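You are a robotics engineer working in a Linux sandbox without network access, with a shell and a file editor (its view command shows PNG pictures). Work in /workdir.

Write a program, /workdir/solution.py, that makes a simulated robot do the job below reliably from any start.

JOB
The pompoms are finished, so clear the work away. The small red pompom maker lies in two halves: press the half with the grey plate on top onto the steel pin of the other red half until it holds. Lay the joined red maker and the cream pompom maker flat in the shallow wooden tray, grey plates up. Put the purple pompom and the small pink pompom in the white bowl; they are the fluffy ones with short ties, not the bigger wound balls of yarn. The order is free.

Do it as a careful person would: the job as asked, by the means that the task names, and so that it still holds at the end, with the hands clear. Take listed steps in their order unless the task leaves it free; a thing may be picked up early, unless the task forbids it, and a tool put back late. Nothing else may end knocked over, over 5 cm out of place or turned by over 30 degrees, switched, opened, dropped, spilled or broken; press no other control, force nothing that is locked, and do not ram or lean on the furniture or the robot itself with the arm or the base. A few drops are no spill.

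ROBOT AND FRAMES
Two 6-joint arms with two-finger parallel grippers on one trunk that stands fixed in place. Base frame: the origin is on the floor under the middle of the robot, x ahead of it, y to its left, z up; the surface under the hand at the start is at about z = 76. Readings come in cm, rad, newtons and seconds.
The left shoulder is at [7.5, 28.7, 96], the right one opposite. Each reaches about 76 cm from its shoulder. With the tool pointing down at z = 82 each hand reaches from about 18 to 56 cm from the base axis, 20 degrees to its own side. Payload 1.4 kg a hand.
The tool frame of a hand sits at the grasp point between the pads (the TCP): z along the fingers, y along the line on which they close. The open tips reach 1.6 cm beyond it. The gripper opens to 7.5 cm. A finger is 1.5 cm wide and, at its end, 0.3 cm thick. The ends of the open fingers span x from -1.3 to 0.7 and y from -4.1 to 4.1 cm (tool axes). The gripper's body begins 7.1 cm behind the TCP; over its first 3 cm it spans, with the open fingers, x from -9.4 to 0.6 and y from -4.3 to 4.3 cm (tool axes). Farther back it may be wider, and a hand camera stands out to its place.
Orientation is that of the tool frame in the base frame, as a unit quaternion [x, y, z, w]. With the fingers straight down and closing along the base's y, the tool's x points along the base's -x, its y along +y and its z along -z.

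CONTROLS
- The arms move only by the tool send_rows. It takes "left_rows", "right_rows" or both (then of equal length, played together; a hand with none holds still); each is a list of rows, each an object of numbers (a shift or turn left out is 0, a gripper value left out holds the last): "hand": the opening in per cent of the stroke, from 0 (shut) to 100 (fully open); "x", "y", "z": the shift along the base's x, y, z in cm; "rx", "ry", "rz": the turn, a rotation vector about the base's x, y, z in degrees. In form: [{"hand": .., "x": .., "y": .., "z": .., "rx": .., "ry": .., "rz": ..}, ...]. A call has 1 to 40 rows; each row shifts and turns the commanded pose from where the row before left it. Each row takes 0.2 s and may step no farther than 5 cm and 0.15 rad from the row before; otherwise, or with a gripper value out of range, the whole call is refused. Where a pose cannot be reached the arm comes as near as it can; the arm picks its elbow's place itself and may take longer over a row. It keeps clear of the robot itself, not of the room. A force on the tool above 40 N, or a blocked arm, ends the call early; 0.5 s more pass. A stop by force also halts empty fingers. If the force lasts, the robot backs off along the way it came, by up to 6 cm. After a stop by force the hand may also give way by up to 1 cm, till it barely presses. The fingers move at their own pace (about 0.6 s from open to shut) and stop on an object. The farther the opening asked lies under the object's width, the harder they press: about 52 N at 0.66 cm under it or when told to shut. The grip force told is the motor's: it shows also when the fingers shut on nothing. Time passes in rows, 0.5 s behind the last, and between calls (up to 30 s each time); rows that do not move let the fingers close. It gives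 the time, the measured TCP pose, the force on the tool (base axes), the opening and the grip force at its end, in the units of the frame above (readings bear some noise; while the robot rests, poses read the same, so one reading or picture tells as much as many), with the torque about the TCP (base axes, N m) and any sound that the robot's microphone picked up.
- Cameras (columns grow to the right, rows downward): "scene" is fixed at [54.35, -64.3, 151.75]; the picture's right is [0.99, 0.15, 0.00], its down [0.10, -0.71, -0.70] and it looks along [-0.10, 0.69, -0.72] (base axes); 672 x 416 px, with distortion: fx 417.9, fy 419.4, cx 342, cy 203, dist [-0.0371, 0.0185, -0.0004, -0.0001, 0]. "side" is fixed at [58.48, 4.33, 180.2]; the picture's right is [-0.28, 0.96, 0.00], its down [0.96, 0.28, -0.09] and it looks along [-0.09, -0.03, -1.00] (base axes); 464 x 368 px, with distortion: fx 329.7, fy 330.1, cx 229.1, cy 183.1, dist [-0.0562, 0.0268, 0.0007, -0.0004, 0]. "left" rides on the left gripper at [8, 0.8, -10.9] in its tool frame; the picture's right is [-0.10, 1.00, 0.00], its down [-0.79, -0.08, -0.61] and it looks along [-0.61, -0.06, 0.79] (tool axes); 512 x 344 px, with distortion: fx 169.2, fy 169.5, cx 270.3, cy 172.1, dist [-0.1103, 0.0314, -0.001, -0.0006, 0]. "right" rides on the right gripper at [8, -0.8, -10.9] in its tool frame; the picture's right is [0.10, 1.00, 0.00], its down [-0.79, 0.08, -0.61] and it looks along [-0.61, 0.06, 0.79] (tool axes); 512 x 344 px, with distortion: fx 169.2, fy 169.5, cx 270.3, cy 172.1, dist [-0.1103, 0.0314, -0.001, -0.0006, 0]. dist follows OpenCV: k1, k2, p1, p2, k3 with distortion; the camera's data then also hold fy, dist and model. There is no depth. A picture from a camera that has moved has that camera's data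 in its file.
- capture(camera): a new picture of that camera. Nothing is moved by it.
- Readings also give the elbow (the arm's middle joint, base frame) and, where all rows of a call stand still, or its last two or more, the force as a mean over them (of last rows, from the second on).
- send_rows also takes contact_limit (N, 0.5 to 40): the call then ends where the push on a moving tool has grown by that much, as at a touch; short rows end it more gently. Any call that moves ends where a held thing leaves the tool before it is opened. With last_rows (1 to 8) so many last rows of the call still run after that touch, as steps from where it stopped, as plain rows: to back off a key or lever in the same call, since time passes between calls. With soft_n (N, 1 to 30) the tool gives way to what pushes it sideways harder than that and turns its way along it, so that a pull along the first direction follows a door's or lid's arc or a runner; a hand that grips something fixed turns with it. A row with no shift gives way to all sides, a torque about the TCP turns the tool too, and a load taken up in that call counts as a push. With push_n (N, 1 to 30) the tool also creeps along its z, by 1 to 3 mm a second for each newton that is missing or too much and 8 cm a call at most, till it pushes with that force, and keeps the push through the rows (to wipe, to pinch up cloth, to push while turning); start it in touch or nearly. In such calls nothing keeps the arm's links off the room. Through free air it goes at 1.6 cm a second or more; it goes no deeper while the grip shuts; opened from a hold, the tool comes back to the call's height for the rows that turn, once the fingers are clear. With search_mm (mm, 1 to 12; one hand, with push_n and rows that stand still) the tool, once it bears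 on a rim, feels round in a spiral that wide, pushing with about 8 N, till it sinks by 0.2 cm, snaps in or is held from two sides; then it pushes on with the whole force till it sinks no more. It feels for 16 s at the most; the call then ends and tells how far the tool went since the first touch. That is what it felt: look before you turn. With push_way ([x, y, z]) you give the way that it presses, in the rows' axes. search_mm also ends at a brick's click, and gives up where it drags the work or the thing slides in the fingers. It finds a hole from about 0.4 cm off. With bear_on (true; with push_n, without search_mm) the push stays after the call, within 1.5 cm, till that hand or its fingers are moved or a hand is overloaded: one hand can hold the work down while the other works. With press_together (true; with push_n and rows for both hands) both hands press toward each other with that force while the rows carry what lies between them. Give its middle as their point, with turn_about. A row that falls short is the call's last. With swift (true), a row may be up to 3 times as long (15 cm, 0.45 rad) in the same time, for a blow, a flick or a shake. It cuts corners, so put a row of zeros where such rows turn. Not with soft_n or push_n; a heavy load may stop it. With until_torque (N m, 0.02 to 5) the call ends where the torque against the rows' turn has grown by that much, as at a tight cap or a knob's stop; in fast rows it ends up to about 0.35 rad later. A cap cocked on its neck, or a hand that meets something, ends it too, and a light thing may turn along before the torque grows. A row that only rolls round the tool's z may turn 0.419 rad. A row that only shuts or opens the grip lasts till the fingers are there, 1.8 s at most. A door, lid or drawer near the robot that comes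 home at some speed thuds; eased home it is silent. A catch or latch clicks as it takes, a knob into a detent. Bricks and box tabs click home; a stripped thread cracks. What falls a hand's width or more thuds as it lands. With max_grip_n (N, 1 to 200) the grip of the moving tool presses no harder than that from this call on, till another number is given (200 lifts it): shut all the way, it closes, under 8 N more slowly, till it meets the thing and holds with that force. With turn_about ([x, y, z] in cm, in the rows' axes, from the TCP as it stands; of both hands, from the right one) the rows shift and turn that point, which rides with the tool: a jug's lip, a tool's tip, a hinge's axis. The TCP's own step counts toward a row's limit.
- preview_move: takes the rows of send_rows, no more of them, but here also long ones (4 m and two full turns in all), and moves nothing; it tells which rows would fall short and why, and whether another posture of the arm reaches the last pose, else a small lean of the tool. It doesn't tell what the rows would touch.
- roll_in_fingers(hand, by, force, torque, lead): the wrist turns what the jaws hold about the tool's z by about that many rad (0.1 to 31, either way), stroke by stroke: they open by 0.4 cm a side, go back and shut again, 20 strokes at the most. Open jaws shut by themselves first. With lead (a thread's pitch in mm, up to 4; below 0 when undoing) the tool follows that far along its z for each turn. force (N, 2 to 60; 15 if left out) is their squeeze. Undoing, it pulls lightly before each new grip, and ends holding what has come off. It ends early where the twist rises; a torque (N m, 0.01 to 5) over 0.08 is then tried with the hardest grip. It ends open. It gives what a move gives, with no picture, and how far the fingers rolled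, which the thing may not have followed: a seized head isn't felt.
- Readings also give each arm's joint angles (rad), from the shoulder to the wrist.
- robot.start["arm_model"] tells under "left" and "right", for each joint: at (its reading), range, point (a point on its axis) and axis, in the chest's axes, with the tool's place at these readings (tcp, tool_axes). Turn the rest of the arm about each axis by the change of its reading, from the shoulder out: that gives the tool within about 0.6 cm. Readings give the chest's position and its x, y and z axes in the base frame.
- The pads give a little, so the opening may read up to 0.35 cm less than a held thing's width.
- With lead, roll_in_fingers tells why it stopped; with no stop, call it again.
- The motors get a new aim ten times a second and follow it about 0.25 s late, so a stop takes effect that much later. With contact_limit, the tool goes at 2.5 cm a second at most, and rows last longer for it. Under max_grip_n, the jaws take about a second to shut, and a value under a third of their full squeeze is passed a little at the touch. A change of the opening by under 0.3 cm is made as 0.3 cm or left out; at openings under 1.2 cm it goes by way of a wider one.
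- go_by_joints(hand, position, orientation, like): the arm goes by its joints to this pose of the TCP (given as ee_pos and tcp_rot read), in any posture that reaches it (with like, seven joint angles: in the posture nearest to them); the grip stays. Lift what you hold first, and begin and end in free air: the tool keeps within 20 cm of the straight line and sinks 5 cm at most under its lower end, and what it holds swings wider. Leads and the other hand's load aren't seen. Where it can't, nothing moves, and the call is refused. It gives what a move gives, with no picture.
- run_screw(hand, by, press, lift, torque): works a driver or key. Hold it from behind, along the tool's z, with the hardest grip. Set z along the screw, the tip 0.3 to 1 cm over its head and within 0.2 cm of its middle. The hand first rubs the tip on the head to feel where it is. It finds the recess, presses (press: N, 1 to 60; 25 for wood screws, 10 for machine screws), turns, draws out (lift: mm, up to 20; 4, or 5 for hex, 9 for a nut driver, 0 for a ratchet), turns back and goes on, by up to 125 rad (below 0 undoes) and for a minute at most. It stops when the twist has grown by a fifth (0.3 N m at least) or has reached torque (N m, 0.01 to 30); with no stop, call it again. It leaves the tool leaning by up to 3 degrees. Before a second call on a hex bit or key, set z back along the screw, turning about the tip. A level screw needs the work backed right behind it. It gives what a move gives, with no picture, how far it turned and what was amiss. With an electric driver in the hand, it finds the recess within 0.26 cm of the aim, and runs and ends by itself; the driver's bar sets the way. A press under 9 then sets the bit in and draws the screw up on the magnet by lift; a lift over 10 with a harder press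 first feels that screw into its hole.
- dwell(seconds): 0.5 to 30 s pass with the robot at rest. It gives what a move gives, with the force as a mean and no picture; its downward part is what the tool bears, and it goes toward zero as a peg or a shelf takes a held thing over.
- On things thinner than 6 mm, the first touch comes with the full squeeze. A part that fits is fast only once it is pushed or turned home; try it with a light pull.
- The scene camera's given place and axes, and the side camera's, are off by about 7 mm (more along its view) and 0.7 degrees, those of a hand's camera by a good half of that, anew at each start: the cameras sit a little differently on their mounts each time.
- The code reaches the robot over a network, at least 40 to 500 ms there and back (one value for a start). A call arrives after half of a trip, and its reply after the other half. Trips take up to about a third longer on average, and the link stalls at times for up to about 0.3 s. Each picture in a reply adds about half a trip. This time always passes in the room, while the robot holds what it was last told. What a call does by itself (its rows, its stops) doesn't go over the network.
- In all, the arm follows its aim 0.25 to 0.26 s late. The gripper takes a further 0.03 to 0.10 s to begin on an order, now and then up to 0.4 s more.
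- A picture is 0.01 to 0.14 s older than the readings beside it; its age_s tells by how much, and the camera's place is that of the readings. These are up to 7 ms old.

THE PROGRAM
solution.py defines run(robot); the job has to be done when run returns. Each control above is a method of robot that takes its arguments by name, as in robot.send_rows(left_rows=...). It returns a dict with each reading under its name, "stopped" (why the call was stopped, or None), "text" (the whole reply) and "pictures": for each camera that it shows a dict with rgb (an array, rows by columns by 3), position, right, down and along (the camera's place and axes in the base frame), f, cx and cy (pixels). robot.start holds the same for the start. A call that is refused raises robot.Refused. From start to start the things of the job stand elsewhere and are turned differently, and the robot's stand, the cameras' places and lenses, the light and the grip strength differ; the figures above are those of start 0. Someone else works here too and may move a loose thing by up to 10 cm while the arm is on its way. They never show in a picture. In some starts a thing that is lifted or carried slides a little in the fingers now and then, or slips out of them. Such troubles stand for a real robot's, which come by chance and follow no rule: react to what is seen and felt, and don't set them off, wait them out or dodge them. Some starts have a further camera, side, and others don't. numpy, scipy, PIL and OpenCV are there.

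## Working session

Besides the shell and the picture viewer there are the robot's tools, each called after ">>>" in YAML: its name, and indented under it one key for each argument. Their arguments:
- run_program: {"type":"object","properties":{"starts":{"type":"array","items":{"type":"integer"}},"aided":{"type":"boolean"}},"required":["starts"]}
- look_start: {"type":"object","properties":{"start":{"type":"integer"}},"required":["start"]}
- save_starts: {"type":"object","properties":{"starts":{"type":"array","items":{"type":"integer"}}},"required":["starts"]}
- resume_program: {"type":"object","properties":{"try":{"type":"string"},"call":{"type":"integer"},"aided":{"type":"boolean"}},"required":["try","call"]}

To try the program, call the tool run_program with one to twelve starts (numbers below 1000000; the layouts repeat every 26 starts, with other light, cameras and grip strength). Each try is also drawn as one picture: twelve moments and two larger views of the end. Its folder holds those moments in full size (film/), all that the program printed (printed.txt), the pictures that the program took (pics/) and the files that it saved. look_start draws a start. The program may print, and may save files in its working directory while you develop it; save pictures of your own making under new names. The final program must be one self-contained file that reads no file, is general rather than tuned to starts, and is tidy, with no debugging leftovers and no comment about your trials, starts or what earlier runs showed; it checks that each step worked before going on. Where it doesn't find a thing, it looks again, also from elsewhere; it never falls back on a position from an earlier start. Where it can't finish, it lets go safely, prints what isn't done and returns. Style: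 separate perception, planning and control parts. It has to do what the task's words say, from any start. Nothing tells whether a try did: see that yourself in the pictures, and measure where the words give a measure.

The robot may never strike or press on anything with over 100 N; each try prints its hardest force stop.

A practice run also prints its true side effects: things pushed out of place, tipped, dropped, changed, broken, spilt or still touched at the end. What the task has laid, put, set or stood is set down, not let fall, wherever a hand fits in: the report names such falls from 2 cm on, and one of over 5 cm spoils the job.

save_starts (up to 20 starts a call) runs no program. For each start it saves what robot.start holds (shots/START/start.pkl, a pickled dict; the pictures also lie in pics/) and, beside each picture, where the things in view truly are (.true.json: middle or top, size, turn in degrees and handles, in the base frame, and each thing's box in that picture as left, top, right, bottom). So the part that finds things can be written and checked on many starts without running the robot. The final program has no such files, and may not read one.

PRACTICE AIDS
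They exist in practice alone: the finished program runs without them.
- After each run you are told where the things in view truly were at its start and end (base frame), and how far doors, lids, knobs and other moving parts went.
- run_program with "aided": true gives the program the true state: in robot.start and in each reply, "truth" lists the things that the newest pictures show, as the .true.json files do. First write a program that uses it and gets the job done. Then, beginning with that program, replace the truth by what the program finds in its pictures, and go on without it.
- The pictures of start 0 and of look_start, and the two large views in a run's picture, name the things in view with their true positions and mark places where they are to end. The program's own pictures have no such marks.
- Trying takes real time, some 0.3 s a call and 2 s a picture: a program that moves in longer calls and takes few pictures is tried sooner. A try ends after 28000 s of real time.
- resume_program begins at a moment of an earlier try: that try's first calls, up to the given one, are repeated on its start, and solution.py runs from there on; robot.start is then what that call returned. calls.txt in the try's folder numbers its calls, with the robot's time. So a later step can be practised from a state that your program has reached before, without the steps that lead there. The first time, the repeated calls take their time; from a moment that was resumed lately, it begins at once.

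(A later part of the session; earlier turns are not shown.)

>>> run_program:
  starts: [9,10,11,12,13,14,15,16]
  aided: true

```text
start 9: the program ran to its end; ended at 564 s after 412 calls; force stops 0; side effects: none; picture: runs/013_start9/film.png
truly, at the start (base frame, cm): pompom maker middle [52.8, 4.7, 76.8], turned 95.0 degrees; wooden tray top [39.4, 25.9, 76.3], turned -127.0 degrees; pompom middle [70.9, -10.2, 78.6]; bowl top [72.1, -28.6, 76.8], turned -34.0 degrees; pompom middle [58.3, 10.0, 78.0]; pompom maker half middle [46.0, -22.0, 76.8], turned -90.0 degrees; red first upper arch middle [45.3, -22.4, 76.5], turned to 0.0 degrees (shut 0.0, open 180.0); red second upper arch middle [46.7, -21.7, 76.5], turned to 0.0 degrees (shut 0.0, open 180.0); wooden tray middle [39.4, 25.9, 77.5], turned -127.0 degrees; red second lower arch middle [52.2, 4.3, 77.1], turned to 0.0 degrees (shut 0.0, open 180.0); red first lower arch middle [53.4, 5.1, 77.1], turned to 0.0 degrees (shut 0.0, open 180.0); cream first upper arch middle [60.9, -4.3, 78.1], turned to 0.0 degrees (shut 0.0, open 180.0); pompom maker half middle [62.0, -4.0, 78.5], turned -90.0 degrees; cream first lower arch middle [60.9, -4.3, 77.2], turned to 0.0 degrees (shut 0.0, open 180.0); orange first upper arch middle [59.9, 40.4, 78.1], turned to 0.0 degrees (shut 0.0, open 180.0); orange first lower arch middle [59.9, 40.4, 77.2], turned to 0.0 degrees (shut 0.0, open 180.0)
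truly, at the end (base frame, cm): wooden tray top [39.4, 25.9, 76.3], turned -127.0 degrees; pompom middle [73.3, -29.4, 79.7]; bowl top [72.1, -28.6, 76.8], turned -34.0 degrees; pompom middle [68.1, -29.2, 80.2]; pompom maker half middle [43.5, 30.9, 78.9], turned -96.0 degrees; red first upper arch middle [42.8, 30.6, 78.6], turned to 0.0 degrees (shut 0.0, open 180.0); red second upper arch middle [44.3, 31.1, 78.6], turned to 0.0 degrees (shut 0.0, open 180.0); red second lower arch middle [44.0, 31.5, 77.5], turned to 0.0 degrees (shut 0.0, open 180.0); red first lower arch middle [43.1, 30.2, 77.5], turned to 0.0 degrees (shut 0.0, open 180.0); wooden tray middle [39.4, 25.9, 77.5], turned -127.0 degrees; pompom maker half middle [36.6, 21.5, 78.9], turned -84.0 degrees; cream first upper arch middle [35.6, 21.0, 78.5], turned to 0.0 degrees (shut 0.0, open 180.0); cream second upper arch middle [37.7, 21.9, 78.5], turned to 0.0 degrees (shut 0.0, open 180.0); cream first lower arch middle [35.6, 21.0, 77.6], turned to 0.0 degrees (shut 0.0, open 180.0); cream second lower arch middle [37.7, 21.9, 77.6], turned to 0.0 degrees (shut 0.0, open 180.0); comb middle [57.5, 58.0, 76.2], turned -82.0 degrees
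truly, parts that move: red first upper arch turns from 0 (shut) to 180 (open) degrees: 0 at the start, 0 to 0 on the way, 0 at the end; red second upper arch turns from 0 (shut) to 180 (open) degrees: 0 at the start, 0 to 0 on the way, 0 at the end; red second lower arch turns from 0 (shut) to 180 (open) degrees: 0 at the start, 0 to 0 on the way, 0 at the end; red first lower arch turns from 0 (shut) to 180 (open) degrees: 0 at the start, 0 to 0 on the way, 0 at the end; cream first upper arch turns from 0 (shut) to 180 (open) degrees: 0 at the start, 0 to 0 on the way, 0 at the end; cream first lower arch turns from 0 (shut) to 180 (open) degrees: 0 at the start, 0 to 0 on the way, 0 at the end; orange first upper arch turns from 0 (shut) to 180 (open) degrees: 0 at the start, 0 to 0 on the way, 0 at the end; orange first lower arch turns from 0 (shut) to 180 (open) degrees: 0 at the start, 0 to 0 on the way, 0 at the end
Looking again: the right arm has fallen short.
Done: both makers lie in the tray and both pompoms in the bowl.
calls 412 pictures 61 time 564.0 cpu 80

start 10: the program ran to its end; ended at 1908 s after 1253 calls; force stops 0; side effects: none; picture: runs/013_start10/film.png
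truly, at the start (base frame, cm): pompom maker middle [53.1, -10.5, 76.8], turned 178.0 degrees; wooden tray top [34.1, 21.5, 76.3], turned 41.0 degrees; pompom middle [65.9, -5.2, 78.6]; bowl top [67.9, -23.7, 76.8], turned -26.0 degrees; pompom middle [53.3, 15.0, 78.0]; pompom maker half middle [41.0, -17.0, 76.8], turned -90.0 degrees; red first upper arch middle [40.3, -17.4, 76.5], turned to 0.0 degrees (shut 0.0, open 180.0); red second upper arch middle [41.7, -16.7, 76.5], turned to 0.0 degrees (shut 0.0, open 180.0); wooden tray middle [34.1, 21.5, 77.5], turned 41.0 degrees; red first lower arch middle [52.8, -9.8, 77.1], turned to 0.0 degrees (shut 0.0, open 180.0); red second lower arch middle [53.4, -11.2, 77.1], turned to 0.0 degrees (shut 0.0, open 180.0); cream first upper arch middle [55.9, 0.7, 78.1], turned to 0.0 degrees (shut 0.0, open 180.0); pompom maker half middle [57.0, 1.0, 78.5], turned -90.0 degrees; cream first lower arch middle [55.9, 0.7, 77.2], turned to 0.0 degrees (shut 0.0, open 180.0); cream second upper arch middle [58.1, 1.3, 78.1], turned to 0.0 degrees (shut 0.0, open 180.0); cream second lower arch middle [58.1, 1.3, 77.2], turned to 0.0 degrees (shut 0.0, open 180.0)
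truly, at the end (base frame, cm): wooden tray top [34.1, 21.5, 76.3], turned 41.0 degrees; pompom maker middle [39.6, 25.2, 77.2], turned -66.0 degrees; pompom middle [42.2, -17.2, 78.8]; bowl top [67.9, -23.7, 76.8], turned -26.0 degrees; pompom middle [42.6, -8.2, 77.9]; pompom maker half middle [39.6, 25.2, 78.9], turned -66.0 degrees; cream second upper arch middle [40.4, 26.0, 78.5], turned to 0.0 degrees (shut 0.0, open 180.0); cream first upper arch middle [38.7, 24.5, 78.5], turned to 0.0 degrees (shut 0.0, open 180.0); cream second lower arch middle [40.4, 26.0, 77.6], turned to 0.0 degrees (shut 0.0, open 180.0); cream first lower arch middle [38.7, 24.5, 77.6], turned to -0.0 degrees (shut 0.0, open 180.0); wooden tray middle [34.1, 21.5, 77.5], turned 41.0 degrees; pompom maker half middle [29.8, 17.7, 78.9], turned -108.0 degrees; red first upper arch middle [29.0, 17.6, 78.6], turned to 0.0 degrees (shut 0.0, open 180.0); red second upper arch middle [30.5, 17.8, 78.6], turned to 0.0 degrees (shut 0.0, open 180.0); red first lower arch middle [29.0, 17.6, 77.5], turned to 0.0 degrees (shut 0.0, open 180.0); red second lower arch middle [30.5, 17.8, 77.5], turned to 0.0 degrees (shut 0.0, open 180.0)
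truly, parts that move: red first upper arch turns from 0 (shut) to 180 (open) degrees: 0 at the start, 0 to 0 on the way, 0 at the end; red second upper arch turns from 0 (shut) to 180 (open) degrees: 0 at the start, 0 to 0 on the way, 0 at the end; red first lower arch turns from 0 (shut) to 180 (open) degrees: 0 at the start, 0 to 0 on the way, 0 at the end; red second lower arch turns from 0 (shut) to 180 (open) degrees: 0 at the start, 0 to 0.5 on the way, 0 at the end; cream first upper arch turns from 0 (shut) to 180 (open) degrees: 0 at the start, 0 to 0 on the way, 0 at the end; cream first lower arch turns from 0 (shut) to 180 (open) degrees: 0 at the start, 0 to 0 on the way, -0 at the end; cream second upper arch turns from 0 (shut) to 180 (open) degrees: 0 at the start, 0 to 0 on the way, 0 at the end; cream second lower arch turns from 0 (shut) to 180 (open) degrees: 0 at the start, 0 to 0 on the way, 0 at the end
Looking again: there is no good way to put the red half with the grey plate down.
Looking again: the white bowl is not where it was seen.
Looking again: the white bowl is not where it was seen.
Looking again: the white bowl is not where it was seen.
Looking again: the white bowl is not where it was seen.
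Looking again: the white bowl is not where it was seen.
Looking again: the white bowl is not where it was seen.
Looking again: the white bowl is not where it was seen.
Looking again: the white bowl is not where it was seen.
Looking again: the fingers have missed the pink pompom.
Looking again: the white bowl is not where it was seen.
Looking again: the white bowl is not where it was seen.
Looking again: the white bowl is not where it was seen.
Looking again: the white bowl is not where it was seen.
Not done: the purple pompom is not in the white bowl.
Not done: the pink pompom is not in the white bowl.
calls 1253 pictures 233 time 1908.0 cpu 200

start 11: the program ran to its end; ended at 492 s after 386 calls; force stops 0; side effects: none; picture: runs/013_start11/film.png
truly, at the start (base frame, cm): pompom maker middle [38.3, -10.1, 76.8], turned 74.0 degrees; wooden tray top [41.1, 34.6, 76.3], turned 75.0 degrees; pompom middle [70.9, -5.2, 78.6]; bowl top [65.8, -23.9, 76.8], turned -84.0 degrees; pompom middle [58.3, 15.0, 78.0]; wooden tray middle [41.1, 34.6, 77.5], turned 75.0 degrees; red second lower arch middle [37.6, -10.3, 77.1], turned to 0.0 degrees (shut 0.0, open 180.0); red first lower arch middle [39.0, -9.9, 77.1], turned to 0.0 degrees (shut 0.0, open 180.0); red first upper arch middle [45.3, -17.3, 76.5], turned to 0.0 degrees (shut 0.0, open 180.0); pompom maker half middle [46.0, -17.0, 76.8], turned -90.0 degrees; red second upper arch middle [46.7, -16.7, 76.5], turned to 0.0 degrees (shut 0.0, open 180.0); index card middle [57.5, -60.5, 76.1], turned -87.0 degrees; cream first upper arch middle [60.9, 0.7, 78.1], turned to 0.0 degrees (shut 0.0, open 180.0); pompom tie middle [63.0, 12.3, 76.4]; pompom maker half middle [62.0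, 1.0, 78.5], turned -90.0 degrees; cream first lower arch middle [60.9, 0.7, 77.2], turned to 0.0 degrees (shut 0.0, open 180.0)
truly, at the end (base frame, cm): pompom maker middle [42.5, 40.8, 77.2], turned -76.0 degrees; wooden tray top [41.2, 34.6, 76.3], turned 75.0 degrees; pompom middle [67.3, -23.3, 79.5]; bowl top [65.8, -23.9, 76.8], turned -85.0 degrees; pompom middle [62.3, -24.2, 79.9]; pompom maker half middle [42.5, 40.8, 78.9], turned -74.0 degrees; red first upper arch middle [41.9, 40.3, 78.6], turned to 0.0 degrees (shut 0.0, open 180.0); red second upper arch middle [43.0, 41.3, 78.6], turned to 0.0 degrees (shut 0.0, open 180.0); red first lower arch middle [41.9, 40.3, 77.5], turned to 0.0 degrees (shut 0.0, open 180.0); red second lower arch middle [43.1, 41.3, 77.5], turned to 0.0 degrees (shut 0.0, open 180.0); cream second upper arch middle [40.1, 31.1, 78.5], turned to 0.0 degrees (shut 0.0, open 180.0); wooden tray middle [41.2, 34.6, 77.5], turned 75.0 degrees; pompom maker half middle [40.7, 30.1, 78.9], turned 14.0 degrees; cream second lower arch middle [40.1, 31.1, 77.6], turned to 0.0 degrees (shut 0.0, open 180.0); cream first upper arch middle [41.3, 29.1, 78.5], turned to 0.0 degrees (shut 0.0, open 180.0); cream first lower arch middle [41.3, 29.1, 77.6], turned to 0.0 degrees (shut 0.0, open 180.0)
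truly, parts that move: red second lower arch turns from 0 (shut) to 180 (open) degrees: 0 at the start, 0 to 0 on the way, 0 at the end; red first lower arch turns from 0 (shut) to 180 (open) degrees: 0 at the start, 0 to 0 on the way, 0 at the end; red first upper arch turns from 0 (shut) to 180 (open) degrees: 0 at the start, 0 to 0 on the way, 0 at the end; red second upper arch turns from 0 (shut) to 180 (open) degrees: 0 at the start, 0 to 0 on the way, 0 at the end; cream first upper arch turns from 0 (shut) to 180 (open) degrees: 0 at the start, 0 to 0 on the way, 0 at the end; cream first lower arch turns from 0 (shut) to 180 (open) degrees: 0 at the start, 0 to 0 on the way, 0 at the end; orange first upper arch turns from 0 (shut) to 180 (open) degrees: 0 at the start, 0 to 0 on the way, 0 at the end; orange first lower arch turns from 0 (shut) to 180 (open) degrees: 0 at the start, 0 to 0 on the way, 0 at the end
Done: both makers lie in the tray and both pompoms in the bowl.
calls 386 pictures 53 time 492.2 cpu 67

start 12: the program ran to its end; ended at 422 s after 320 calls; force stops 0; side effects: none; picture: runs/013_start12/film.png
truly, at the start (base frame, cm): pompom maker middle [37.2, -10.0, 76.8], turned 32.0 degrees; wooden tray top [39.0, 24.6, 76.3], turned 155.0 degrees; pompom maker middle [62.0, -4.0, 76.8], turned -90.0 degrees; pompom middle [70.9, -10.2, 78.6]; bowl top [68.0, -31.3, 76.8], turned -121.0 degrees; pompom middle [58.3, 10.0, 78.0]; red second lower arch middle [36.5, -9.6, 77.1], turned to 0.0 degrees (shut 0.0, open 180.0); red first lower arch middle [37.8, -10.4, 77.1], turned to 0.0 degrees (shut 0.0, open 180.0); pompom maker half middle [46.0, -22.0, 76.8], turned -90.0 degrees; red first upper arch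 middle [45.3, -22.4, 76.5], turned to 0.0 degrees (shut 0.0, open 180.0); red second upper arch middle [46.7, -21.7, 76.5], turned to 0.0 degrees (shut 0.0, open 180.0); wooden tray middle [39.0, 24.6, 77.5], turned 155.0 degrees; cream first upper arch middle [60.9, -4.3, 78.1], turned to 0.0 degrees (shut 0.0, open 180.0); pompom maker half middle [62.0, -4.0, 78.5], turned -90.0 degrees; cream first lower arch middle [60.9, -4.3, 77.2], turned to 0.0 degrees (shut 0.0, open 180.0); cream second upper arch middle [63.1, -3.7, 78.1], turned to 0.0 degrees (shut 0.0, open 180.0)
truly, at the end (base frame, cm): pompom maker middle [33.4, 27.2, 77.2], turned -115.0 degrees; wooden tray top [39.0, 24.6, 76.3], turned 155.0 degrees; pompom maker middle [44.8, 23.2, 77.2], turned -100.0 degrees; pompom middle [69.6, -31.1, 79.5]; bowl top [68.0, -31.3, 76.8], turned -121.0 degrees; pompom middle [64.4, -31.6, 80.1]; pompom maker half middle [33.4, 27.2, 78.9], turned -115.0 degrees; red first upper arch middle [32.6, 27.1, 78.6], turned to 0.0 degrees (shut 0.0, open 180.0); red second upper arch middle [34.2, 27.2, 78.6], turned to 0.0 degrees (shut 0.0, open 180.0); red first lower arch middle [32.6, 27.1, 77.5], turned to 0.0 degrees (shut 0.0, open 180.0); red second lower arch middle [34.2, 27.2, 77.5], turned to 0.0 degrees (shut 0.0, open 180.0); wooden tray middle [39.0, 24.6, 77.5], turned 155.0 degrees; cream first upper arch middle [43.7, 23.1, 78.5], turned to 0.0 degrees (shut 0.0, open 180.0); pompom maker half middle [44.8, 23.2, 78.9], turned -100.0 degrees; cream first lower arch middle [43.7, 23.1, 77.6], turned to 0.0 degrees (shut 0.0, open 180.0); cream second upper arch middle [46.0, 23.3, 78.5], turned to 0.0 degrees (shut 0.0, open 180.0)
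truly, parts that move: red second lower arch turns from 0 (shut) to 180 (open) degrees: 0 at the start, 0 to 0 on the way, 0 at the end; red first lower arch turns from 0 (shut) to 180 (open) degrees: 0 at the start, 0 to 0 on the way, 0 at the end; red first upper arch turns from 0 (shut) to 180 (open) degrees: 0 at the start, 0 to 0 on the way, 0 at the end; red second upper arch turns from 0 (shut) to 180 (open) degrees: 0 at the start, 0 to 0 on the way, 0 at the end; cream first upper arch turns from 0 (shut) to 180 (open) degrees: 0 at the start, 0 to 0 on the way, 0 at the end; cream first lower arch turns from 0 (shut) to 180 (open) degrees: 0 at the start, 0 to 0 on the way, 0 at the end; cream second upper arch turns from 0 (shut) to 180 (open) degrees: 0 at the start, 0 to 0 on the way, 0 at the end; orange first upper arch turns from 0 (shut) to 180 (open) degrees: 0 at the start, 0 to 0 on the way, 0 at the end
Done: both makers lie in the tray and both pompoms in the bowl.
calls 320 pictures 48 time 422.4 cpu 59

start 13: the program ran to its end; ended at 647 s after 421 calls; force stops 1, the hardest at 40 N; side effects: none; picture: runs/013_start13/film.png
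truly, at the start (base frame, cm): pompom maker middle [37.6, -3.6, 76.8], turned 134.0 degrees; wooden tray top [37.8, 13.5, 76.3], turned 11.0 degrees; pompom middle [70.9, -5.2, 78.6]; bowl top [59.0, -19.0, 76.8], turned 100.0 degrees; pompom middle [58.3, 15.0, 78.0]; wooden tray middle [37.8, 13.5, 77.5], turned 11.0 degrees; red second lower arch middle [37.4, -4.3, 77.1], turned to 0.0 degrees (shut 0.0, open 180.0); red first lower arch middle [37.8, -2.9, 77.1], turned to 0.0 degrees (shut 0.0, open 180.0); pompom maker half middle [46.0, -17.0, 76.8], turned -90.0 degrees; red first upper arch middle [45.3, -17.4, 76.5], turned to 0.0 degrees (shut 0.0, open 180.0); red second upper arch middle [46.7, -16.7, 76.5], turned to 0.0 degrees (shut 0.0, open 180.0); cereal bowl middle [59.0, -19.0, 79.4], turned 100.0 degrees; cream first upper arch middle [60.9, 0.7, 78.1], turned to 0.0 degrees (shut 0.0, open 180.0); pompom maker half middle [62.0, 1.0, 78.5], turned -90.0 degrees; cream first lower arch middle [60.9, 0.7, 77.2], turned to 0.0 degrees (shut 0.0, open 180.0); cream second upper arch middle [63.1, 1.3, 78.1], turned to 0.0 degrees (shut 0.0, open 180.0)
truly, at the end (base frame, cm): pompom maker middle [31.9, 11.1, 77.2], turned -22.0 degrees; wooden tray top [37.8, 13.5, 76.3], turned 11.0 degrees; pompom middle [60.6, -18.0, 79.6]; bowl top [59.0, -19.0, 76.8], turned 100.0 degrees; pompom middle [56.5, -20.9, 79.4]; red first upper arch middle [32.0, 11.9, 78.6], turned to 0.0 degrees (shut 0.0, open 180.0); pompom maker half middle [31.9, 11.1, 78.9], turned 146.0 degrees; red second lower arch middle [31.9, 11.9, 77.5], turned to 0.0 degrees (shut 0.0, open 180.0); wooden tray middle [37.8, 13.5, 77.5], turned 11.0 degrees; orange first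 upper arch middle [59.9, 45.4, 78.1], turned to 0.0 degrees (shut 0.0, open 180.0); red second upper arch middle [31.8, 10.4, 78.6], turned to 0.0 degrees (shut 0.0, open 180.0); orange first lower arch middle [59.9, 45.4, 77.2], turned to 0.0 degrees (shut 0.0, open 180.0); red first lower arch middle [32.0, 10.4, 77.5], turned to 0.0 degrees (shut 0.0, open 180.0); cream first upper arch middle [43.6, 14.3, 78.5], turned to 0.0 degrees (shut 0.0, open 180.0); pompom maker half middle [61.5, 45.5, 78.5], turned -98.0 degrees; pompom maker half middle [44.7, 14.3, 78.9], turned -109.0 degrees
truly, parts that move: red second lower arch turns from 0 (shut) to 180 (open) degrees: 0 at the start, 0 to 0 on the way, 0 at the end; red first lower arch turns from 0 (shut) to 180 (open) degrees: 0 at the start, 0 to 0 on the way, 0 at the end; red first upper arch turns from 0 (shut) to 180 (open) degrees: 0 at the start, 0 to 0 on the way, 0 at the end; red second upper arch turns from 0 (shut) to 180 (open) degrees: 0 at the start, 0 to 0 on the way, 0 at the end; cream first upper arch turns from 0 (shut) to 180 (open) degrees: 0 at the start, 0 to 0 on the way, 0 at the end; cream first lower arch turns from 0 (shut) to 180 (open) degrees: 0 at the start, 0 to 0 on the way, 0 at the end; cream second upper arch turns from 0 (shut) to 180 (open) degrees: 0 at the start, 0 to 0 on the way, 0 at the end; orange first upper arch turns from 0 (shut) to 180 (open) degrees: 0 at the start, 0 to 0 on the way, 0 at the end
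Looking again: the right arm has fallen short.
Looking again: the purple pompom is not where it was seen.
Looking again: the right arm was stopped: stopped in row 1 (right hand): the force on the tool passed its limit at 40 N (the readings are from after the stop); the commanded pose is now the measured one.
Looking again: the purple pompom is not where it was seen.
Looking again: the purple pompom is not where it was seen.
Done: both makers lie in the tray and both pompoms in the bowl.
calls 421 pictures 67 time 647.0 cpu 95

start 14: the program ran to its end; ended at 436 s after 326 calls; force stops 0; side effects: none; picture: runs/013_start14/film.png
truly, at the start (base frame, cm): pompom maker middle [41.9, -1.2, 76.8], turned 133.0 degrees; wooden tray top [36.8, 31.7, 76.3], turned 175.0 degrees; pompom middle [65.9, -5.2, 78.6]; bowl top [59.3, -23.4, 76.8], turned -42.0 degrees; pompom middle [53.3, 15.0, 78.0]; pompom maker half middle [41.0, -17.0, 76.8], turned -90.0 degrees; red first upper arch middle [40.3, -17.4, 76.5], turned to 0.0 degrees (shut 0.0, open 180.0); red second upper arch middle [41.7, -16.7, 76.5], turned to 0.0 degrees (shut 0.0, open 180.0); red second lower arch middle [41.6, -1.9, 77.1], turned to 0.0 degrees (shut 0.0, open 180.0); red first lower arch middle [42.2, -0.5, 77.1], turned to 0.0 degrees (shut 0.0, open 180.0); wooden tray middle [36.8, 31.7, 77.5], turned 175.0 degrees; cream first upper arch middle [55.9, 0.7, 78.1], turned to 0.0 degrees (shut 0.0, open 180.0); pompom maker half middle [57.0, 1.0, 78.5], turned -90.0 degrees; pompom tie middle [58.0, 12.3, 76.4]; cream first lower arch middle [55.9, 0.7, 77.2], turned to 0.0 degrees (shut 0.0, open 180.0); cream second upper arch middle [58.1, 1.3, 78.1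], turned to 0.0 degrees (shut 0.0, open 180.0)
truly, at the end (base frame, cm): pompom maker middle [31.2, 32.6, 77.2], turned 91.0 degrees; wooden tray top [36.8, 31.7, 76.3], turned 175.0 degrees; pompom middle [60.5, -23.4, 79.4]; bowl top [59.3, -23.4, 76.8], turned -42.0 degrees; pompom middle [55.5, -24.1, 80.2]; pompom maker half middle [31.2, 32.6, 78.9], turned -95.0 degrees; red first upper arch middle [30.5, 32.3, 78.6], turned to 0.0 degrees (shut 0.0, open 180.0); red second upper arch middle [31.9, 32.9, 78.6], turned to 0.0 degrees (shut 0.0, open 180.0); red first lower arch middle [31.9, 33.0, 77.5], turned to 0.0 degrees (shut 0.0, open 180.0); red second lower arch middle [30.5, 32.3, 77.5], turned to 0.0 degrees (shut 0.0, open 180.0); wooden tray middle [36.8, 31.7, 77.5], turned 175.0 degrees; cream first upper arch middle [41.9, 31.6, 78.5], turned to 0.0 degrees (shut 0.0, open 180.0); pompom maker half middle [43.0, 31.3, 78.9], turned -125.0 degrees; cream first lower arch middle [41.9, 31.6, 77.6], turned to 0.0 degrees (shut 0.0, open 180.0); cream second upper arch middle [44.1, 30.9, 78.5], turned to 0.0 degrees (shut 0.0, open 180.0); cream second lower arch middle [44.1, 30.9, 77.6], turned to 0.0 degrees (shut 0.0, open 180.0)
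truly, parts that move: red first upper arch turns from 0 (shut) to 180 (open) degrees: 0 at the start, 0 to 0 on the way, 0 at the end; red second upper arch turns from 0 (shut) to 180 (open) degrees: 0 at the start, 0 to 0 on the way, 0 at the end; red second lower arch turns from 0 (shut) to 180 (open) degrees: 0 at the start, 0 to 0 on the way, 0 at the end; red first lower arch turns from 0 (shut) to 180 (open) degrees: 0 at the start, 0 to 0 on the way, 0 at the end; cream first upper arch turns from 0 (shut) to 180 (open) degrees: 0 at the start, 0 to 0 on the way, 0 at the end; cream first lower arch turns from 0 (shut) to 180 (open) degrees: 0 at the start, 0 to 0 on the way, 0 at the end; cream second upper arch turns from 0 (shut) to 180 (open) degrees: 0 at the start, 0 to 0 on the way, 0 at the end; cream second lower arch turns from 0 (shut) to 180 (open) degrees: 0 at the start, 0 to 0 on the way, 0 at the end
Done: both makers lie in the tray and both pompoms in the bowl.
calls 326 pictures 47 time 436.4 cpu 61

start 15: the program ran to its end; ended at 459 s after 323 calls; force stops 0; side effects: none; picture: runs/013_start15/film.png
truly, at the start (base frame, cm): pompom maker middle [41.5, -7.8, 76.8], turned 174.0 degrees; wooden tray top [33.2, 28.8, 76.3], turned -83.0 degrees; pompom middle [65.9, -5.2, 78.6]; bowl top [58.7, -25.2, 76.8], turned -11.0 degrees; pompom middle [53.3, 15.0, 78.0]; wooden tray middle [33.2, 28.8, 77.5], turned -83.0 degrees; red first lower arch middle [41.2, -7.1, 77.1], turned to 0.0 degrees (shut 0.0, open 180.0); red second lower arch middle [41.8, -8.5, 77.1], turned to 0.0 degrees (shut 0.0, open 180.0); cream first upper arch middle [55.9, 0.7, 78.1], turned to 0.0 degrees (shut 0.0, open 180.0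); pompom maker half middle [57.0, 1.0, 78.5], turned -90.0 degrees; pompom tie middle [58.0, 12.3, 76.4]; cream first lower arch middle [55.9, 0.7, 77.2], turned to 0.0 degrees (shut 0.0, open 180.0); cream second upper arch middle [58.1, 1.3, 78.1], turned to 0.0 degrees (shut 0.0, open 180.0); index card middle [52.5, -60.5, 76.1], turned -87.0 degrees; cream second lower arch middle [58.1, 1.3, 77.2], turned to 0.0 degrees (shut 0.0, open 180.0); pompom maker half middle [41.0, -17.0, 76.8], turned -90.0 degrees
truly, at the end (base frame, cm): wooden tray top [33.2, 28.8, 76.3], turned -83.0 degrees; pompom maker middle [33.7, 22.6, 77.2], turned 37.0 degrees; pompom middle [60.2, -25.9, 79.5]; bowl top [58.7, -25.2, 76.8], turned -11.0 degrees; pompom middle [55.4, -23.6, 80.2]; pompom maker half middle [32.2, 35.0, 78.9], turned -53.0 degrees; red second upper arch middle [32.5, 35.7, 78.6], turned to 0.0 degrees (shut 0.0, open 180.0); red first upper arch middle [31.9, 34.3, 78.6], turned to 0.0 degrees (shut 0.0, open 180.0); red second lower arch middle [31.9, 34.3, 77.5], turned to 0.0 degrees (shut 0.0, open 180.0); wooden tray middle [33.2, 28.8, 77.5], turned -83.0 degrees; cream second upper arch middle [32.8, 23.3, 78.5], turned to 0.0 degrees (shut 0.0, open 180.0); pompom maker half middle [33.7, 22.6, 78.9], turned 37.0 degrees; cream second lower arch middle [32.8, 23.3, 77.6], turned to 0.0 degrees (shut 0.0, open 180.0); cream first upper arch middle [34.6, 21.9, 78.5], turned to 0.0 degrees (shut 0.0, open 180.0); cream first lower arch middle [34.6, 21.9, 77.6], turned to 0.0 degrees (shut 0.0, open 180.0); orange first upper arch middle [54.9, 45.4, 78.1], turned to 0.0 degrees (shut 0.0, open 180.0)
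truly, parts that move: red first lower arch turns from 0 (shut) to 180 (open) degrees: 0 at the start, 0 to 0 on the way, 0 at the end; red second lower arch turns from 0 (shut) to 180 (open) degrees: 0 at the start, 0 to 0 on the way, 0 at the end; cream first upper arch turns from 0 (shut) to 180 (open) degrees: 0 at the start, 0 to 0 on the way, 0 at the end; cream first lower arch turns from 0 (shut) to 180 (open) degrees: 0 at the start, 0 to 0 on the way, 0 at the end; cream second upper arch turns from 0 (shut) to 180 (open) degrees: 0 at the start, 0 to 0 on the way, 0 at the end; cream second lower arch turns from 0 (shut) to 180 (open) degrees: 0 at the start, 0 to 0 on the way, 0 at the end; orange first upper arch turns from 0 (shut) to 180 (open) degrees: 0 at the start, 0 to 0 on the way, 0 at the end; orange first lower arch turns from 0 (shut) to 180 (open) degrees: 0 at the start, 0 to 0 on the way, 0 at the end
Done: both makers lie in the tray and both pompoms in the bowl.
calls 323 pictures 47 time 458.8 cpu 60

start 16: the program ran to its end; ended at 446 s after 318 calls; force stops 0; side effects: none; picture: runs/013_start16/film.png
truly, at the start (base frame, cm): pompom maker middle [36.1, -6.7, 76.8], turned 151.0 degrees; wooden tray top [34.8, 28.5, 76.3], turned -80.0 degrees; pompom middle [65.9, -5.2, 78.6]; bowl top [56.5, -29.2, 76.8], turned -1.0 degrees; pompom middle [53.3, 15.0, 78.0]; red second lower arch middle [36.1, -7.5, 77.1], turned to 0.0 degrees (shut 0.0, open 180.0); pompom maker half middle [41.0, -17.0, 76.8], turned -90.0 degrees; red first lower arch middle [36.1, -5.9, 77.1], turned to 0.0 degrees (shut 0.0, open 180.0); red first upper arch middle [40.3, -17.4, 76.5], turned to 0.0 degrees (shut 0.0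, open 180.0); red second upper arch middle [41.7, -16.7, 76.5], turned to 0.0 degrees (shut 0.0, open 180.0); wooden tray middle [34.8, 28.5, 77.5], turned -80.0 degrees; cereal bowl middle [56.5, -29.2, 79.4], turned -1.0 degrees; cream first upper arch middle [55.9, 0.7, 78.1], turned to 0.0 degrees (shut 0.0, open 180.0); pompom maker half middle [57.0, 1.0, 78.5], turned -90.0 degrees; pompom tie middle [58.0, 12.3, 76.4]; cream first lower arch middle [55.9, 0.7, 77.2], turned to 0.0 degrees (shut 0.0, open 180.0)
truly, at the end (base frame, cm): wooden tray top [34.8, 28.5, 76.3], turned -80.0 degrees; pompom middle [57.7, -28.7, 79.5]; bowl top [56.5, -29.2, 76.8], turned -1.0 degrees; pompom middle [53.0, -30.9, 80.4]; pompom maker half middle [33.8, 34.5, 78.9], turned 130.0 degrees; red first upper arch middle [34.1, 35.2, 78.6], turned to 0.0 degrees (shut 0.0, open 180.0); red second upper arch middle [33.5, 33.8, 78.6], turned to 0.0 degrees (shut 0.0, open 180.0); red second lower arch middle [33.5, 33.8, 77.5], turned to 0.0 degrees (shut 0.0, open 180.0); wooden tray middle [34.8, 28.5, 77.5], turned -80.0 degrees; cream second upper arch middle [34.8, 23.5, 78.5], turned to 0.0 degrees (shut 0.0, open 180.0); pompom maker half middle [35.8, 22.8, 78.9], turned 39.0 degrees; cream second lower arch middle [34.8, 23.5, 77.6], turned to 0.0 degrees (shut 0.0, open 180.0); cream first upper arch middle [36.7, 22.2, 78.5], turned to 0.0 degrees (shut 0.0, open 180.0); cream first lower arch middle [36.7, 22.2, 77.6], turned to 0.0 degrees (shut 0.0, open 180.0); orange first upper arch middle [54.9, 45.4, 78.1], turned to 0.0 degrees (shut 0.0, open 180.0); orange first lower arch middle [54.9, 45.4, 77.2], turned to 0.0 degrees (shut 0.0, open 180.0)
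truly, parts that move: red second lower arch turns from 0 (shut) to 180 (open) degrees: 0 at the start, 0 to 0 on the way, 0 at the end; red first lower arch turns from 0 (shut) to 180 (open) degrees: 0 at the start, 0 to 0 on the way, 0 at the end; red first upper arch turns from 0 (shut) to 180 (open) degrees: 0 at the start, 0 to 0 on the way, 0 at the end; red second upper arch turns from 0 (shut) to 180 (open) degrees: 0 at the start, 0 to 0 on the way, 0 at the end; cream first upper arch turns from 0 (shut) to 180 (open) degrees: 0 at the start, 0 to 0 on the way, 0 at the end; cream first lower arch turns from 0 (shut) to 180 (open) degrees: 0 at the start, 0 to 0 on the way, 0 at the end; cream second upper arch turns from 0 (shut) to 180 (open) degrees: 0 at the start, 0 to 0 on the way, 0 at the end; orange first upper arch turns from 0 (shut) to 180 (open) degrees: 0 at the start, 0 to 0 on the way, 0 at the end
Done: both makers lie in the tray and both pompoms in the bowl.
calls 318 pictures 46 time 445.6 cpu 61
```

```bash
cd /workdir; grep -n -A24 "ERRAND purple" runs/013_start10/trace.txt | head -34 | cut -c1-220; echo ...; sed -n 1,14p runs/013_start10/trace.txt | cut -c1-220; grep -B8 "missed" runs/013_start10/trace.txt | cut -c1-200
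```

```text
56:ERRAND purple ('purple', 'direct')
57-   #214 p34 see purple 0.95 s1.0 [64.39 -6.02 75.18] d [-1.7 -0.4 -0.8] tilt [-2.5  4.2] err [-1.5 -0.8]
58-   #216 p35 see purple 0.74 s1.0 [65.56 -5.48 74.97] d [ 1.2  0.5 -0.2] tilt [ 0.7 -1.6] err [-0.3 -0.3]
59-   #216 grasp right lean 46 az 15
60-   #220 p36 see purple 0.48 s1.0 [65.32 -5.63 74.74] d [-0.2 -0.2 -0.2] tilt [ 0.1 -0.3] err [-0.6 -0.4]
61-   #242 shut w 1.73 F 5.1
62-   #247 p38 see bowl NONE
63-   #247 SETBACK the white bowl is not where it was seen
64-   #250 place [ 42. -15.  76.] cost 1.0 lean 0
65-#269 p42 SURVEY tray:[33.4 20.3]e1.4 bowl:[ 68.  -24.3]e0.6 purple:[ 42.5 -15.1]e0.5 pink:[53.5 14.5]e0.6 {'scene': [0.0, 0.0], 'side': [1.8, -0.3]}
66:ERRAND purple ('purple', 'direct')
67-   #271 p43 see purple 0.94 s1.0 [ 41.29 -15.38  76.54] d [-1.2 -0.3  0.5] tilt [0.7 1.5] err [-1.  -0.8]
68-   #271 grasp right lean 0 az 0
69-   #274 p44 see purple 0.94 s1.0 [ 41.6  -15.49  76.34] d [ 0.3 -0.1 -0.2] tilt [-0.2  0.4] err [-0.7 -0.9]
70-   #277 p45 see purple 0.94 s1.0 [ 41.5  -15.51  76.37] d [-0.1 -0.   0. ] tilt [-0.2  2. ] err [-0.8 -0.9]
71-   #298 shut w 1.92 F 5.4
72-   #302 p47 see bowl NONE
73-   #302 SETBACK the white bowl is not where it was seen
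74-   #305 place [36. -6. 76.] cost 0.5 lean 0
75-#326 p51 SURVEY tray:[33.3 20.3]e1.4 bowl:[ 67.9 -24.3]e0.6 purple:[35.8 -5.1]e0.4 pink:[53.4 14.5]e0.5 {'scene': [0.0, 0.0], 'side': [1.7, -0.3]}
76:ERRAND purple ('purple', 'direct')
77-   #328 p52 see purple 0.96 s1.0 [35.32 -6.35 76.5 ] d [-0.5 -1.3  0.5] tilt [-0.9 -0.6] err [-0.6 -1.6]
78-   #328 p52 nb  tray [35.18 20.29 75.71] d [ 2.   0.1 -0.3] err [ 1.1 -1.2]
79-   #328 grasp right lean 0 az 0
80-   #331 p53 see purple 0.95 s1.0 [35.42 -6.36 76.4 ] d [ 0.1 -0.  -0.1] tilt [-0.6  0.3] err [-0.5 -1.7]
81-   #355 shut w 2.0 F 4.6
82-   #359 p55 see bowl NONE
83-   #359 SETBACK the white bowl is not where it was seen
84-   #362 place [ 42. -15.  76.] cost 0.5 lean 0
85-#382 p59 SURVEY tray:[33.3 20.3]e1.4 bowl:[ 67.9 -24.3]e0.6 purple:[ 42.1 -15. ]e0.5 pink:[53.4 14.4]e0.6 {'scene': [0.0, 0.0], 'side': [1.7, -0.3]}
86:ERRAND purple ('purple', 'direct')
87-   #384 p60 see purple 0.94 s1.0 [ 41.37 -15.13  76.09] d [-0.7 -0.1  0.1] tilt [-0.1  0.2] err [-0.8 -0.5]
88-   #384 grasp right lean 0 az -75
89-   #387 p61 see purple 0.97 s1.0 [ 41.59 -15.    76.06] d [ 0.2  0.1 -0. ] tilt [ 0.3 -0.4] err [-0.6 -0.4]
...
#4 p1 SURVEY tray:[31.6 20.6]e2.6 bowl:[ 66.2 -24. ]e1.7 half:[ 39.3 -17.2]e1.7 pin:[ 51.5 -10.7]e1.7 cream:[55.4  0.8] purple:[64.2 -5.4]e1.7 pink:[51.7 14.7]e1.6 {'scene': [0.0, 0.0], 'side': [0.0, 0.0]}
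ERRAND half ('half', 'direct')
   #6 p2 see half 0.82 s1.0 [ 40.75 -17.51  75.38] d [ 1.4 -0.3 -0.6] tilt [ 4.2 -5. ] err [-0.2 -0.5]
   #6 grasp right lean 10 az 89
   #12 p3 see half 0.83 s1.0 [ 40.9  -17.89  75.68] d [ 0.2 -0.4  0.3] tilt [ 1.7 -0.6] err [-0.1 -0.9]
   #15 p4 see half 0.83 s1.0 [ 40.91 -17.79  75.74] d [0.  0.1 0.1] tilt [-0.  -0.4] err [-0.1 -0.8]
   #22 shut w 4.51 F 39.7
   #24 p5 hold half [0.   0.02 1.92] d [-0.03 -0.29  0.1 ] turn [ 0.7 -0.4 -0. ]
   #26 p6 see pin 0.85 s0.9 [ 53.18 -10.73  75.66] d [ 0.7  1.8 -1. ] tilt [ 3.9 -3.3] err [ 0.1 -0.2]
   #28 p7 see pin 0.85 s0.8 [ 53.59 -10.76  75.94] d [ 0.4 -0.   0.3] tilt [ 1.4 -3.3] err [ 0.5 -0.3]
   #28 SETBACK there is no good way to put the red half with the grey plate down
   #31 place [39. -9. 76.] cost 0.7 lean 10
   #45 lowered, borne True off [ 0.05 -0.    0.97] lag 1.6
#54 p12 SURVEY tray:[33.  20.3]e1.6 bowl:[ 67.7 -24.3]e0.6 half:[39.  -8.4] pin:[ 52.9 -11. ]e0.5 cream:[56.8  0.5] purple:[65.6 -5.6]e0.5 pink:[53.2 14.5]e0.5 {'scene': [0.0, 0.0], 'side': [1.4, -0.3]}
ERRAND pink ('pink', 'direct')
   #732 p120 see pink 0.90 s1.0 [52.22 13.08 75.35] d [-0.9 -1.2 -0.6] tilt [0.1 0.4] err [-1.1 -1.9]
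   #732 grasp right lean 41 az 45
   #737 p121 see pink 0.52 s1.0 [53.19 13.27 74.82] d [ 1.   0.2 -0.5] tilt [ 0.4 -1.4] err [-0.1 -1.7]
   #740 p122 see pink 0.61 s1.0 [53.42 13.5  74.85] d [0.2 0.2 0. ] tilt [ 1.1 -0.9] err [ 0.1 -1.5]
   #741 p123 see pink 0.58 s1.0 [53.31 13.41 74.88] d [-0.1 -0.1  0. ] tilt [ 0.9 -0.7] err [ 0.  -1.6]
   #747 lowered, borne True off [0.06 0.11 3.29] lag 1.6
   #749 shut w 0.0 F 38.9
   #749 SETBACK the fingers have missed the pink pompom
```

```bash
cd /workdir && grep -n -A48 "ERRAND purple" runs/013_start13/trace.txt | head -52 | cut -c1-250; echo; grep -B6 -A6 "fallen short" runs/013_start9/trace.txt | cut -c1-330;  grep -B6 -A3 "fallen short" runs/013_start13/trace.txt | cut -c1-330
```

```text
54:ERRAND purple ('purple', 'direct')
55-   #223 p31 see purple NONE
56-   #223 SETBACK the purple pompom is not where it was seen
57-#228 p33 SURVEY tray:[37.3 13.1]e0.7 bowl:[ 58.6 -19.5]e0.6 purple:[70.4 -5.6]e0.6 pink:[57.9 14.6]e0.6 {'scene': [0.0, 0.0], 'side': [-0.3, 0.0]}
58:ERRAND purple ('purple', 'direct')
59-   #230 p34 see purple 0.30 s1.0 [72.2  -3.99 76.56] d [1.8 1.6 0.6] tilt [-0.9  0.3] err [1.3 1.2]
60-   #230 grasp right lean 56 az 15
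61-   #234 TEXT ['stopped in row 1 (right hand): the force on the tool passed its limit at 40 N (the readings are from after the stop); the commanded pose is now the measured one']
62-   #234 SETBACK the right arm was stopped: stopped in row 1 (right hand): the force on the tool passed its limit at 40 N (the readings are from after the stop); the commanded pose is now the measured one
63-#240 p36 SURVEY tray:[37.4 13.8]e0.5 bowl:[ 58.7 -18.7]e0.4 purple:[70.5 -4.9]e0.5 pink:[58.  15.3]e0.4 {'scene': [0.0, 0.0], 'side': [-0.1, 0.7]}
64:ERRAND purple ('purple', 'direct')
65-   #242 p37 see purple NONE
66-   #242 SETBACK the purple pompom is not where it was seen
67-#247 p39 SURVEY tray:[37.4 13.8]e0.5 bowl:[ 58.7 -18.8]e0.4 purple:[70.5 -4.9]e0.5 pink:[58.  15.3]e0.4 {'scene': [0.0, 0.0], 'side': [-0.1, 0.7]}
68:ERRAND purple ('purple', 'direct')
69-   #249 p40 see purple NONE
70-   #249 SETBACK the purple pompom is not where it was seen
71-#254 p42 SURVEY tray:[38.8 14.1]e1.2 bowl:[ 58.7 -18.7]e0.4 purple:[70.5 -4.9]e0.5 pink:[58.  15.3]e0.4 {'scene': [0.0, 0.0], 'side': [-0.1, 0.7]}
72:ERRAND purple ('purple', 'direct')
73-   #256 p43 see purple 0.79 s1.0 [71.51 -3.85 77.66] d [1.  1.  1.7] tilt [-2.1  1.3] err [0.6 1.4]
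74-   #256 grasp right lean 56 az 15
75-   #259 p44 see purple 0.94 s1.0 [71.14 -3.44 77.92] d [-0.4  0.4  0.3] tilt [-1.7  2.3] err [0.2 1.8]
76-   #262 p45 see purple 0.95 s1.0 [71.18 -3.32 77.91] d [ 0.   0.1 -0. ] tilt [-0.7  1.5] err [0.3 1.9]
77-   #282 shut w 1.77 F 5.4
78-   #287 p47 see bowl 0.97 s0.8 [ 59.25 -18.49  76.55] d [ 0.4 -0.5  0.6] tilt [-4.9  4.9] err [0.2 0.5]
79-   #287 place [ 61.45 -18.49  77.36] cost 4.0 lean 28
80-   #308 lowered, borne True off [0.4  0.14 0.14] lag 1.7
81-   #315 p48 see bowl 0.94 s1.0 [ 59.07 -18.33  76.86] d [-0.2  0.2  0.3] tilt [-5.2  4.4] err [0.1 0.7]
82-   #315 p48 nb  purple [ 59.79 -18.16  78.27] d [-2.1  0.2  0.8] err [-0.3  0.5]
83-   #315 p48 inbowl purple [0.9 0.2 1.5] err [-0.1  0.6]
84-   #315 CHECK ['purple'] True
85-#318 p50 SURVEY tray:[37.6 14.3]e0.8 bowl:[ 59.  -18.3]e0.8 pink:[58.2 15.7]e0.7 {'scene': [0.0, 0.0], 'side': [0.1, 1.2]}
86-ERRAND pink ('pink', 'relay')
87-   #320 p51 see pink 0.97 s1.0 [57.84 14.75 76.86] d [-0.4 -1.   0.9] tilt [0.3 0.1] err [-0.5 -0.2]
88-   #320 grasp left lean 20 az -15
89-   #323 p52 see pink 0.93 s1.0 [57.89 14.69 76.52] d [ 0.  -0.1 -0.3] tilt [ 0.1 -0.1] err [-0.4 -0.3]
90-   #342 shut w 0.93 F 7.9
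91-   #347 place [36. -3. 76.] cost 1.2 lean 0
92-#363 p56 SURVEY tray:[37.5 14.1]e0.6 bowl:[ 58.9 -18.5]e0.6 pink:[36.3 -1.7]e0.5 {'scene': [0.0, 0.0], 'side': [0.0, 1.0]}
93-ERRAND pink ('pink', 'direct')
94-   #365 p57 see pink 0.97 s1.0 [35.72 -0.24 77.16] d [-0.6  1.4  1.2] tilt [-0.5 -0.4] err [-0.9  1.9]
95-   #365 grasp right lean 0 az 0
96-   #368 p58 see pink 0.95 s1.0 [35.41 -0.19 76.88] d [-0.3  0.  -0.3] tilt [-0.4 -0.8] err [-1.2  1.9]
97-   #370 p59 see pink 0.95 s1.0 [35.31 -0.14 76.87] d [-0.1  0.  -0. ] tilt [-0.2 -0.4] err [-1.3  2. ]
98-   #386 shut w 1.12 F 5.2
99-   #390 p61 see bowl 0.95 s0.8 [ 59.18 -18.71  76.29] d [ 0.3 -0.7  0.3] tilt [-4.   3.8] err [0.2 0.3]
100-   #390 place [ 56.4  -20.31  80.41] cost 8.3 lean 20
101-   #406 lowered, borne False off [ 0.3  -0.01 -0.21] lag 1.1
102-   #412 p62 see bowl 0.96 s1.0 [ 59.11 -18.38  76.89] d [-0.1  0.3  0.6] tilt [-5.1  4.1] err [0.1 0.6]
103-   #412 p62 nb  pink [ 56.52 -20.1   78.47] d [-0.2  0.2 -1.7] err [0.  0.8]
104-   #412 p62 inbowl pink [-2.1 -1.5  1.5] err [0.5 1.1]
105-   #412 CHECK ['pink'] True

ERRAND cream ('cream', 'direct')
   #208 p28 see cream 0.67 s1.0 [62.25 -3.61 75.46] d [ 0.2  0.8 -0.5] tilt [ 0.2 -5.2] err [0.3 0.4]
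   #208 grasp right lean 41 az 56
   #213 p29 see cream 0.67 s1.0 [62.7  -3.58 75.54] d [0.4 0.  0.1] tilt [-0.9 -0.5] err [0.7 0.4]
   #215 TEXT ['right hand out of reach, approached as far as the arm can: row 2 (row 2: the arm is stretched; short by 0.7 cm and 0.017 rad)']
   #216 GO [62.96, -3.76, 82.79] [61.94, -4.19, 80.38] None
   #216 SETBACK the right arm has fallen short
#223 p31 SURVEY tray:[38.9 24.9]e1.2 bowl:[ 72.2 -26.8]e1.8 cream:[61.9 -4.2] purple:[ 70.8 -10.5]e0.3 pink:[58.5  9.7]e0.3 {'scene': [0.0, 0.0], 'side': [0.1, 0.4]}
ERRAND cream ('cream', 'direct')
   #225 p32 see cream 0.68 s0.9 [62.   -3.46 75.39] d [ 0.1  0.8 -0.6] tilt [ 0.9 -5.7] err [0.2 0.4]
   #227 p33 see cream 0.68 s0.9 [61.96 -3.48 75.26] d [-0.  -0.  -0.1] tilt [ 0.7 -5.5] err [0.2 0.4]
   #227 grasp right lean 46 az 65
   #232 p34 see cream 0.62 s1.0 [62.27 -3.76 75.47] d [ 0.3 -0.3  0.2] tilt [ 0.1 -0.2] err [0.5 0.1]
   #68 TEXT ['heard: snap']
   #69 pressed snap=True z 79.49
   #74 p9 hangs True side 0.88 table 0.11 true [0.1 0.  1.7]
ONWARD direct
   #75 TEXT ['right hand out of reach, approached as far as the arm can: row 13 (row 13: joint 4 at its end (1 is at the shoulder); short by 0.3 cm and 0.052 rad)']
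   #76 GO [34.67, 5.45, 84.94] [34.66, 5.51, 84.86] None
   #76 SETBACK the right arm has fallen short
   #77 p10 hold red [-0.81 -0.01  3.66] d [-0.19  0.04  0.01] turn [-0.7 -4.1 -0.2]
   #79 place [ 39. -12.  76.] cost 1.7 lean 19
   #95 lowered, borne True off [ 0.13 -0.07  0.43] lag 1.7
```

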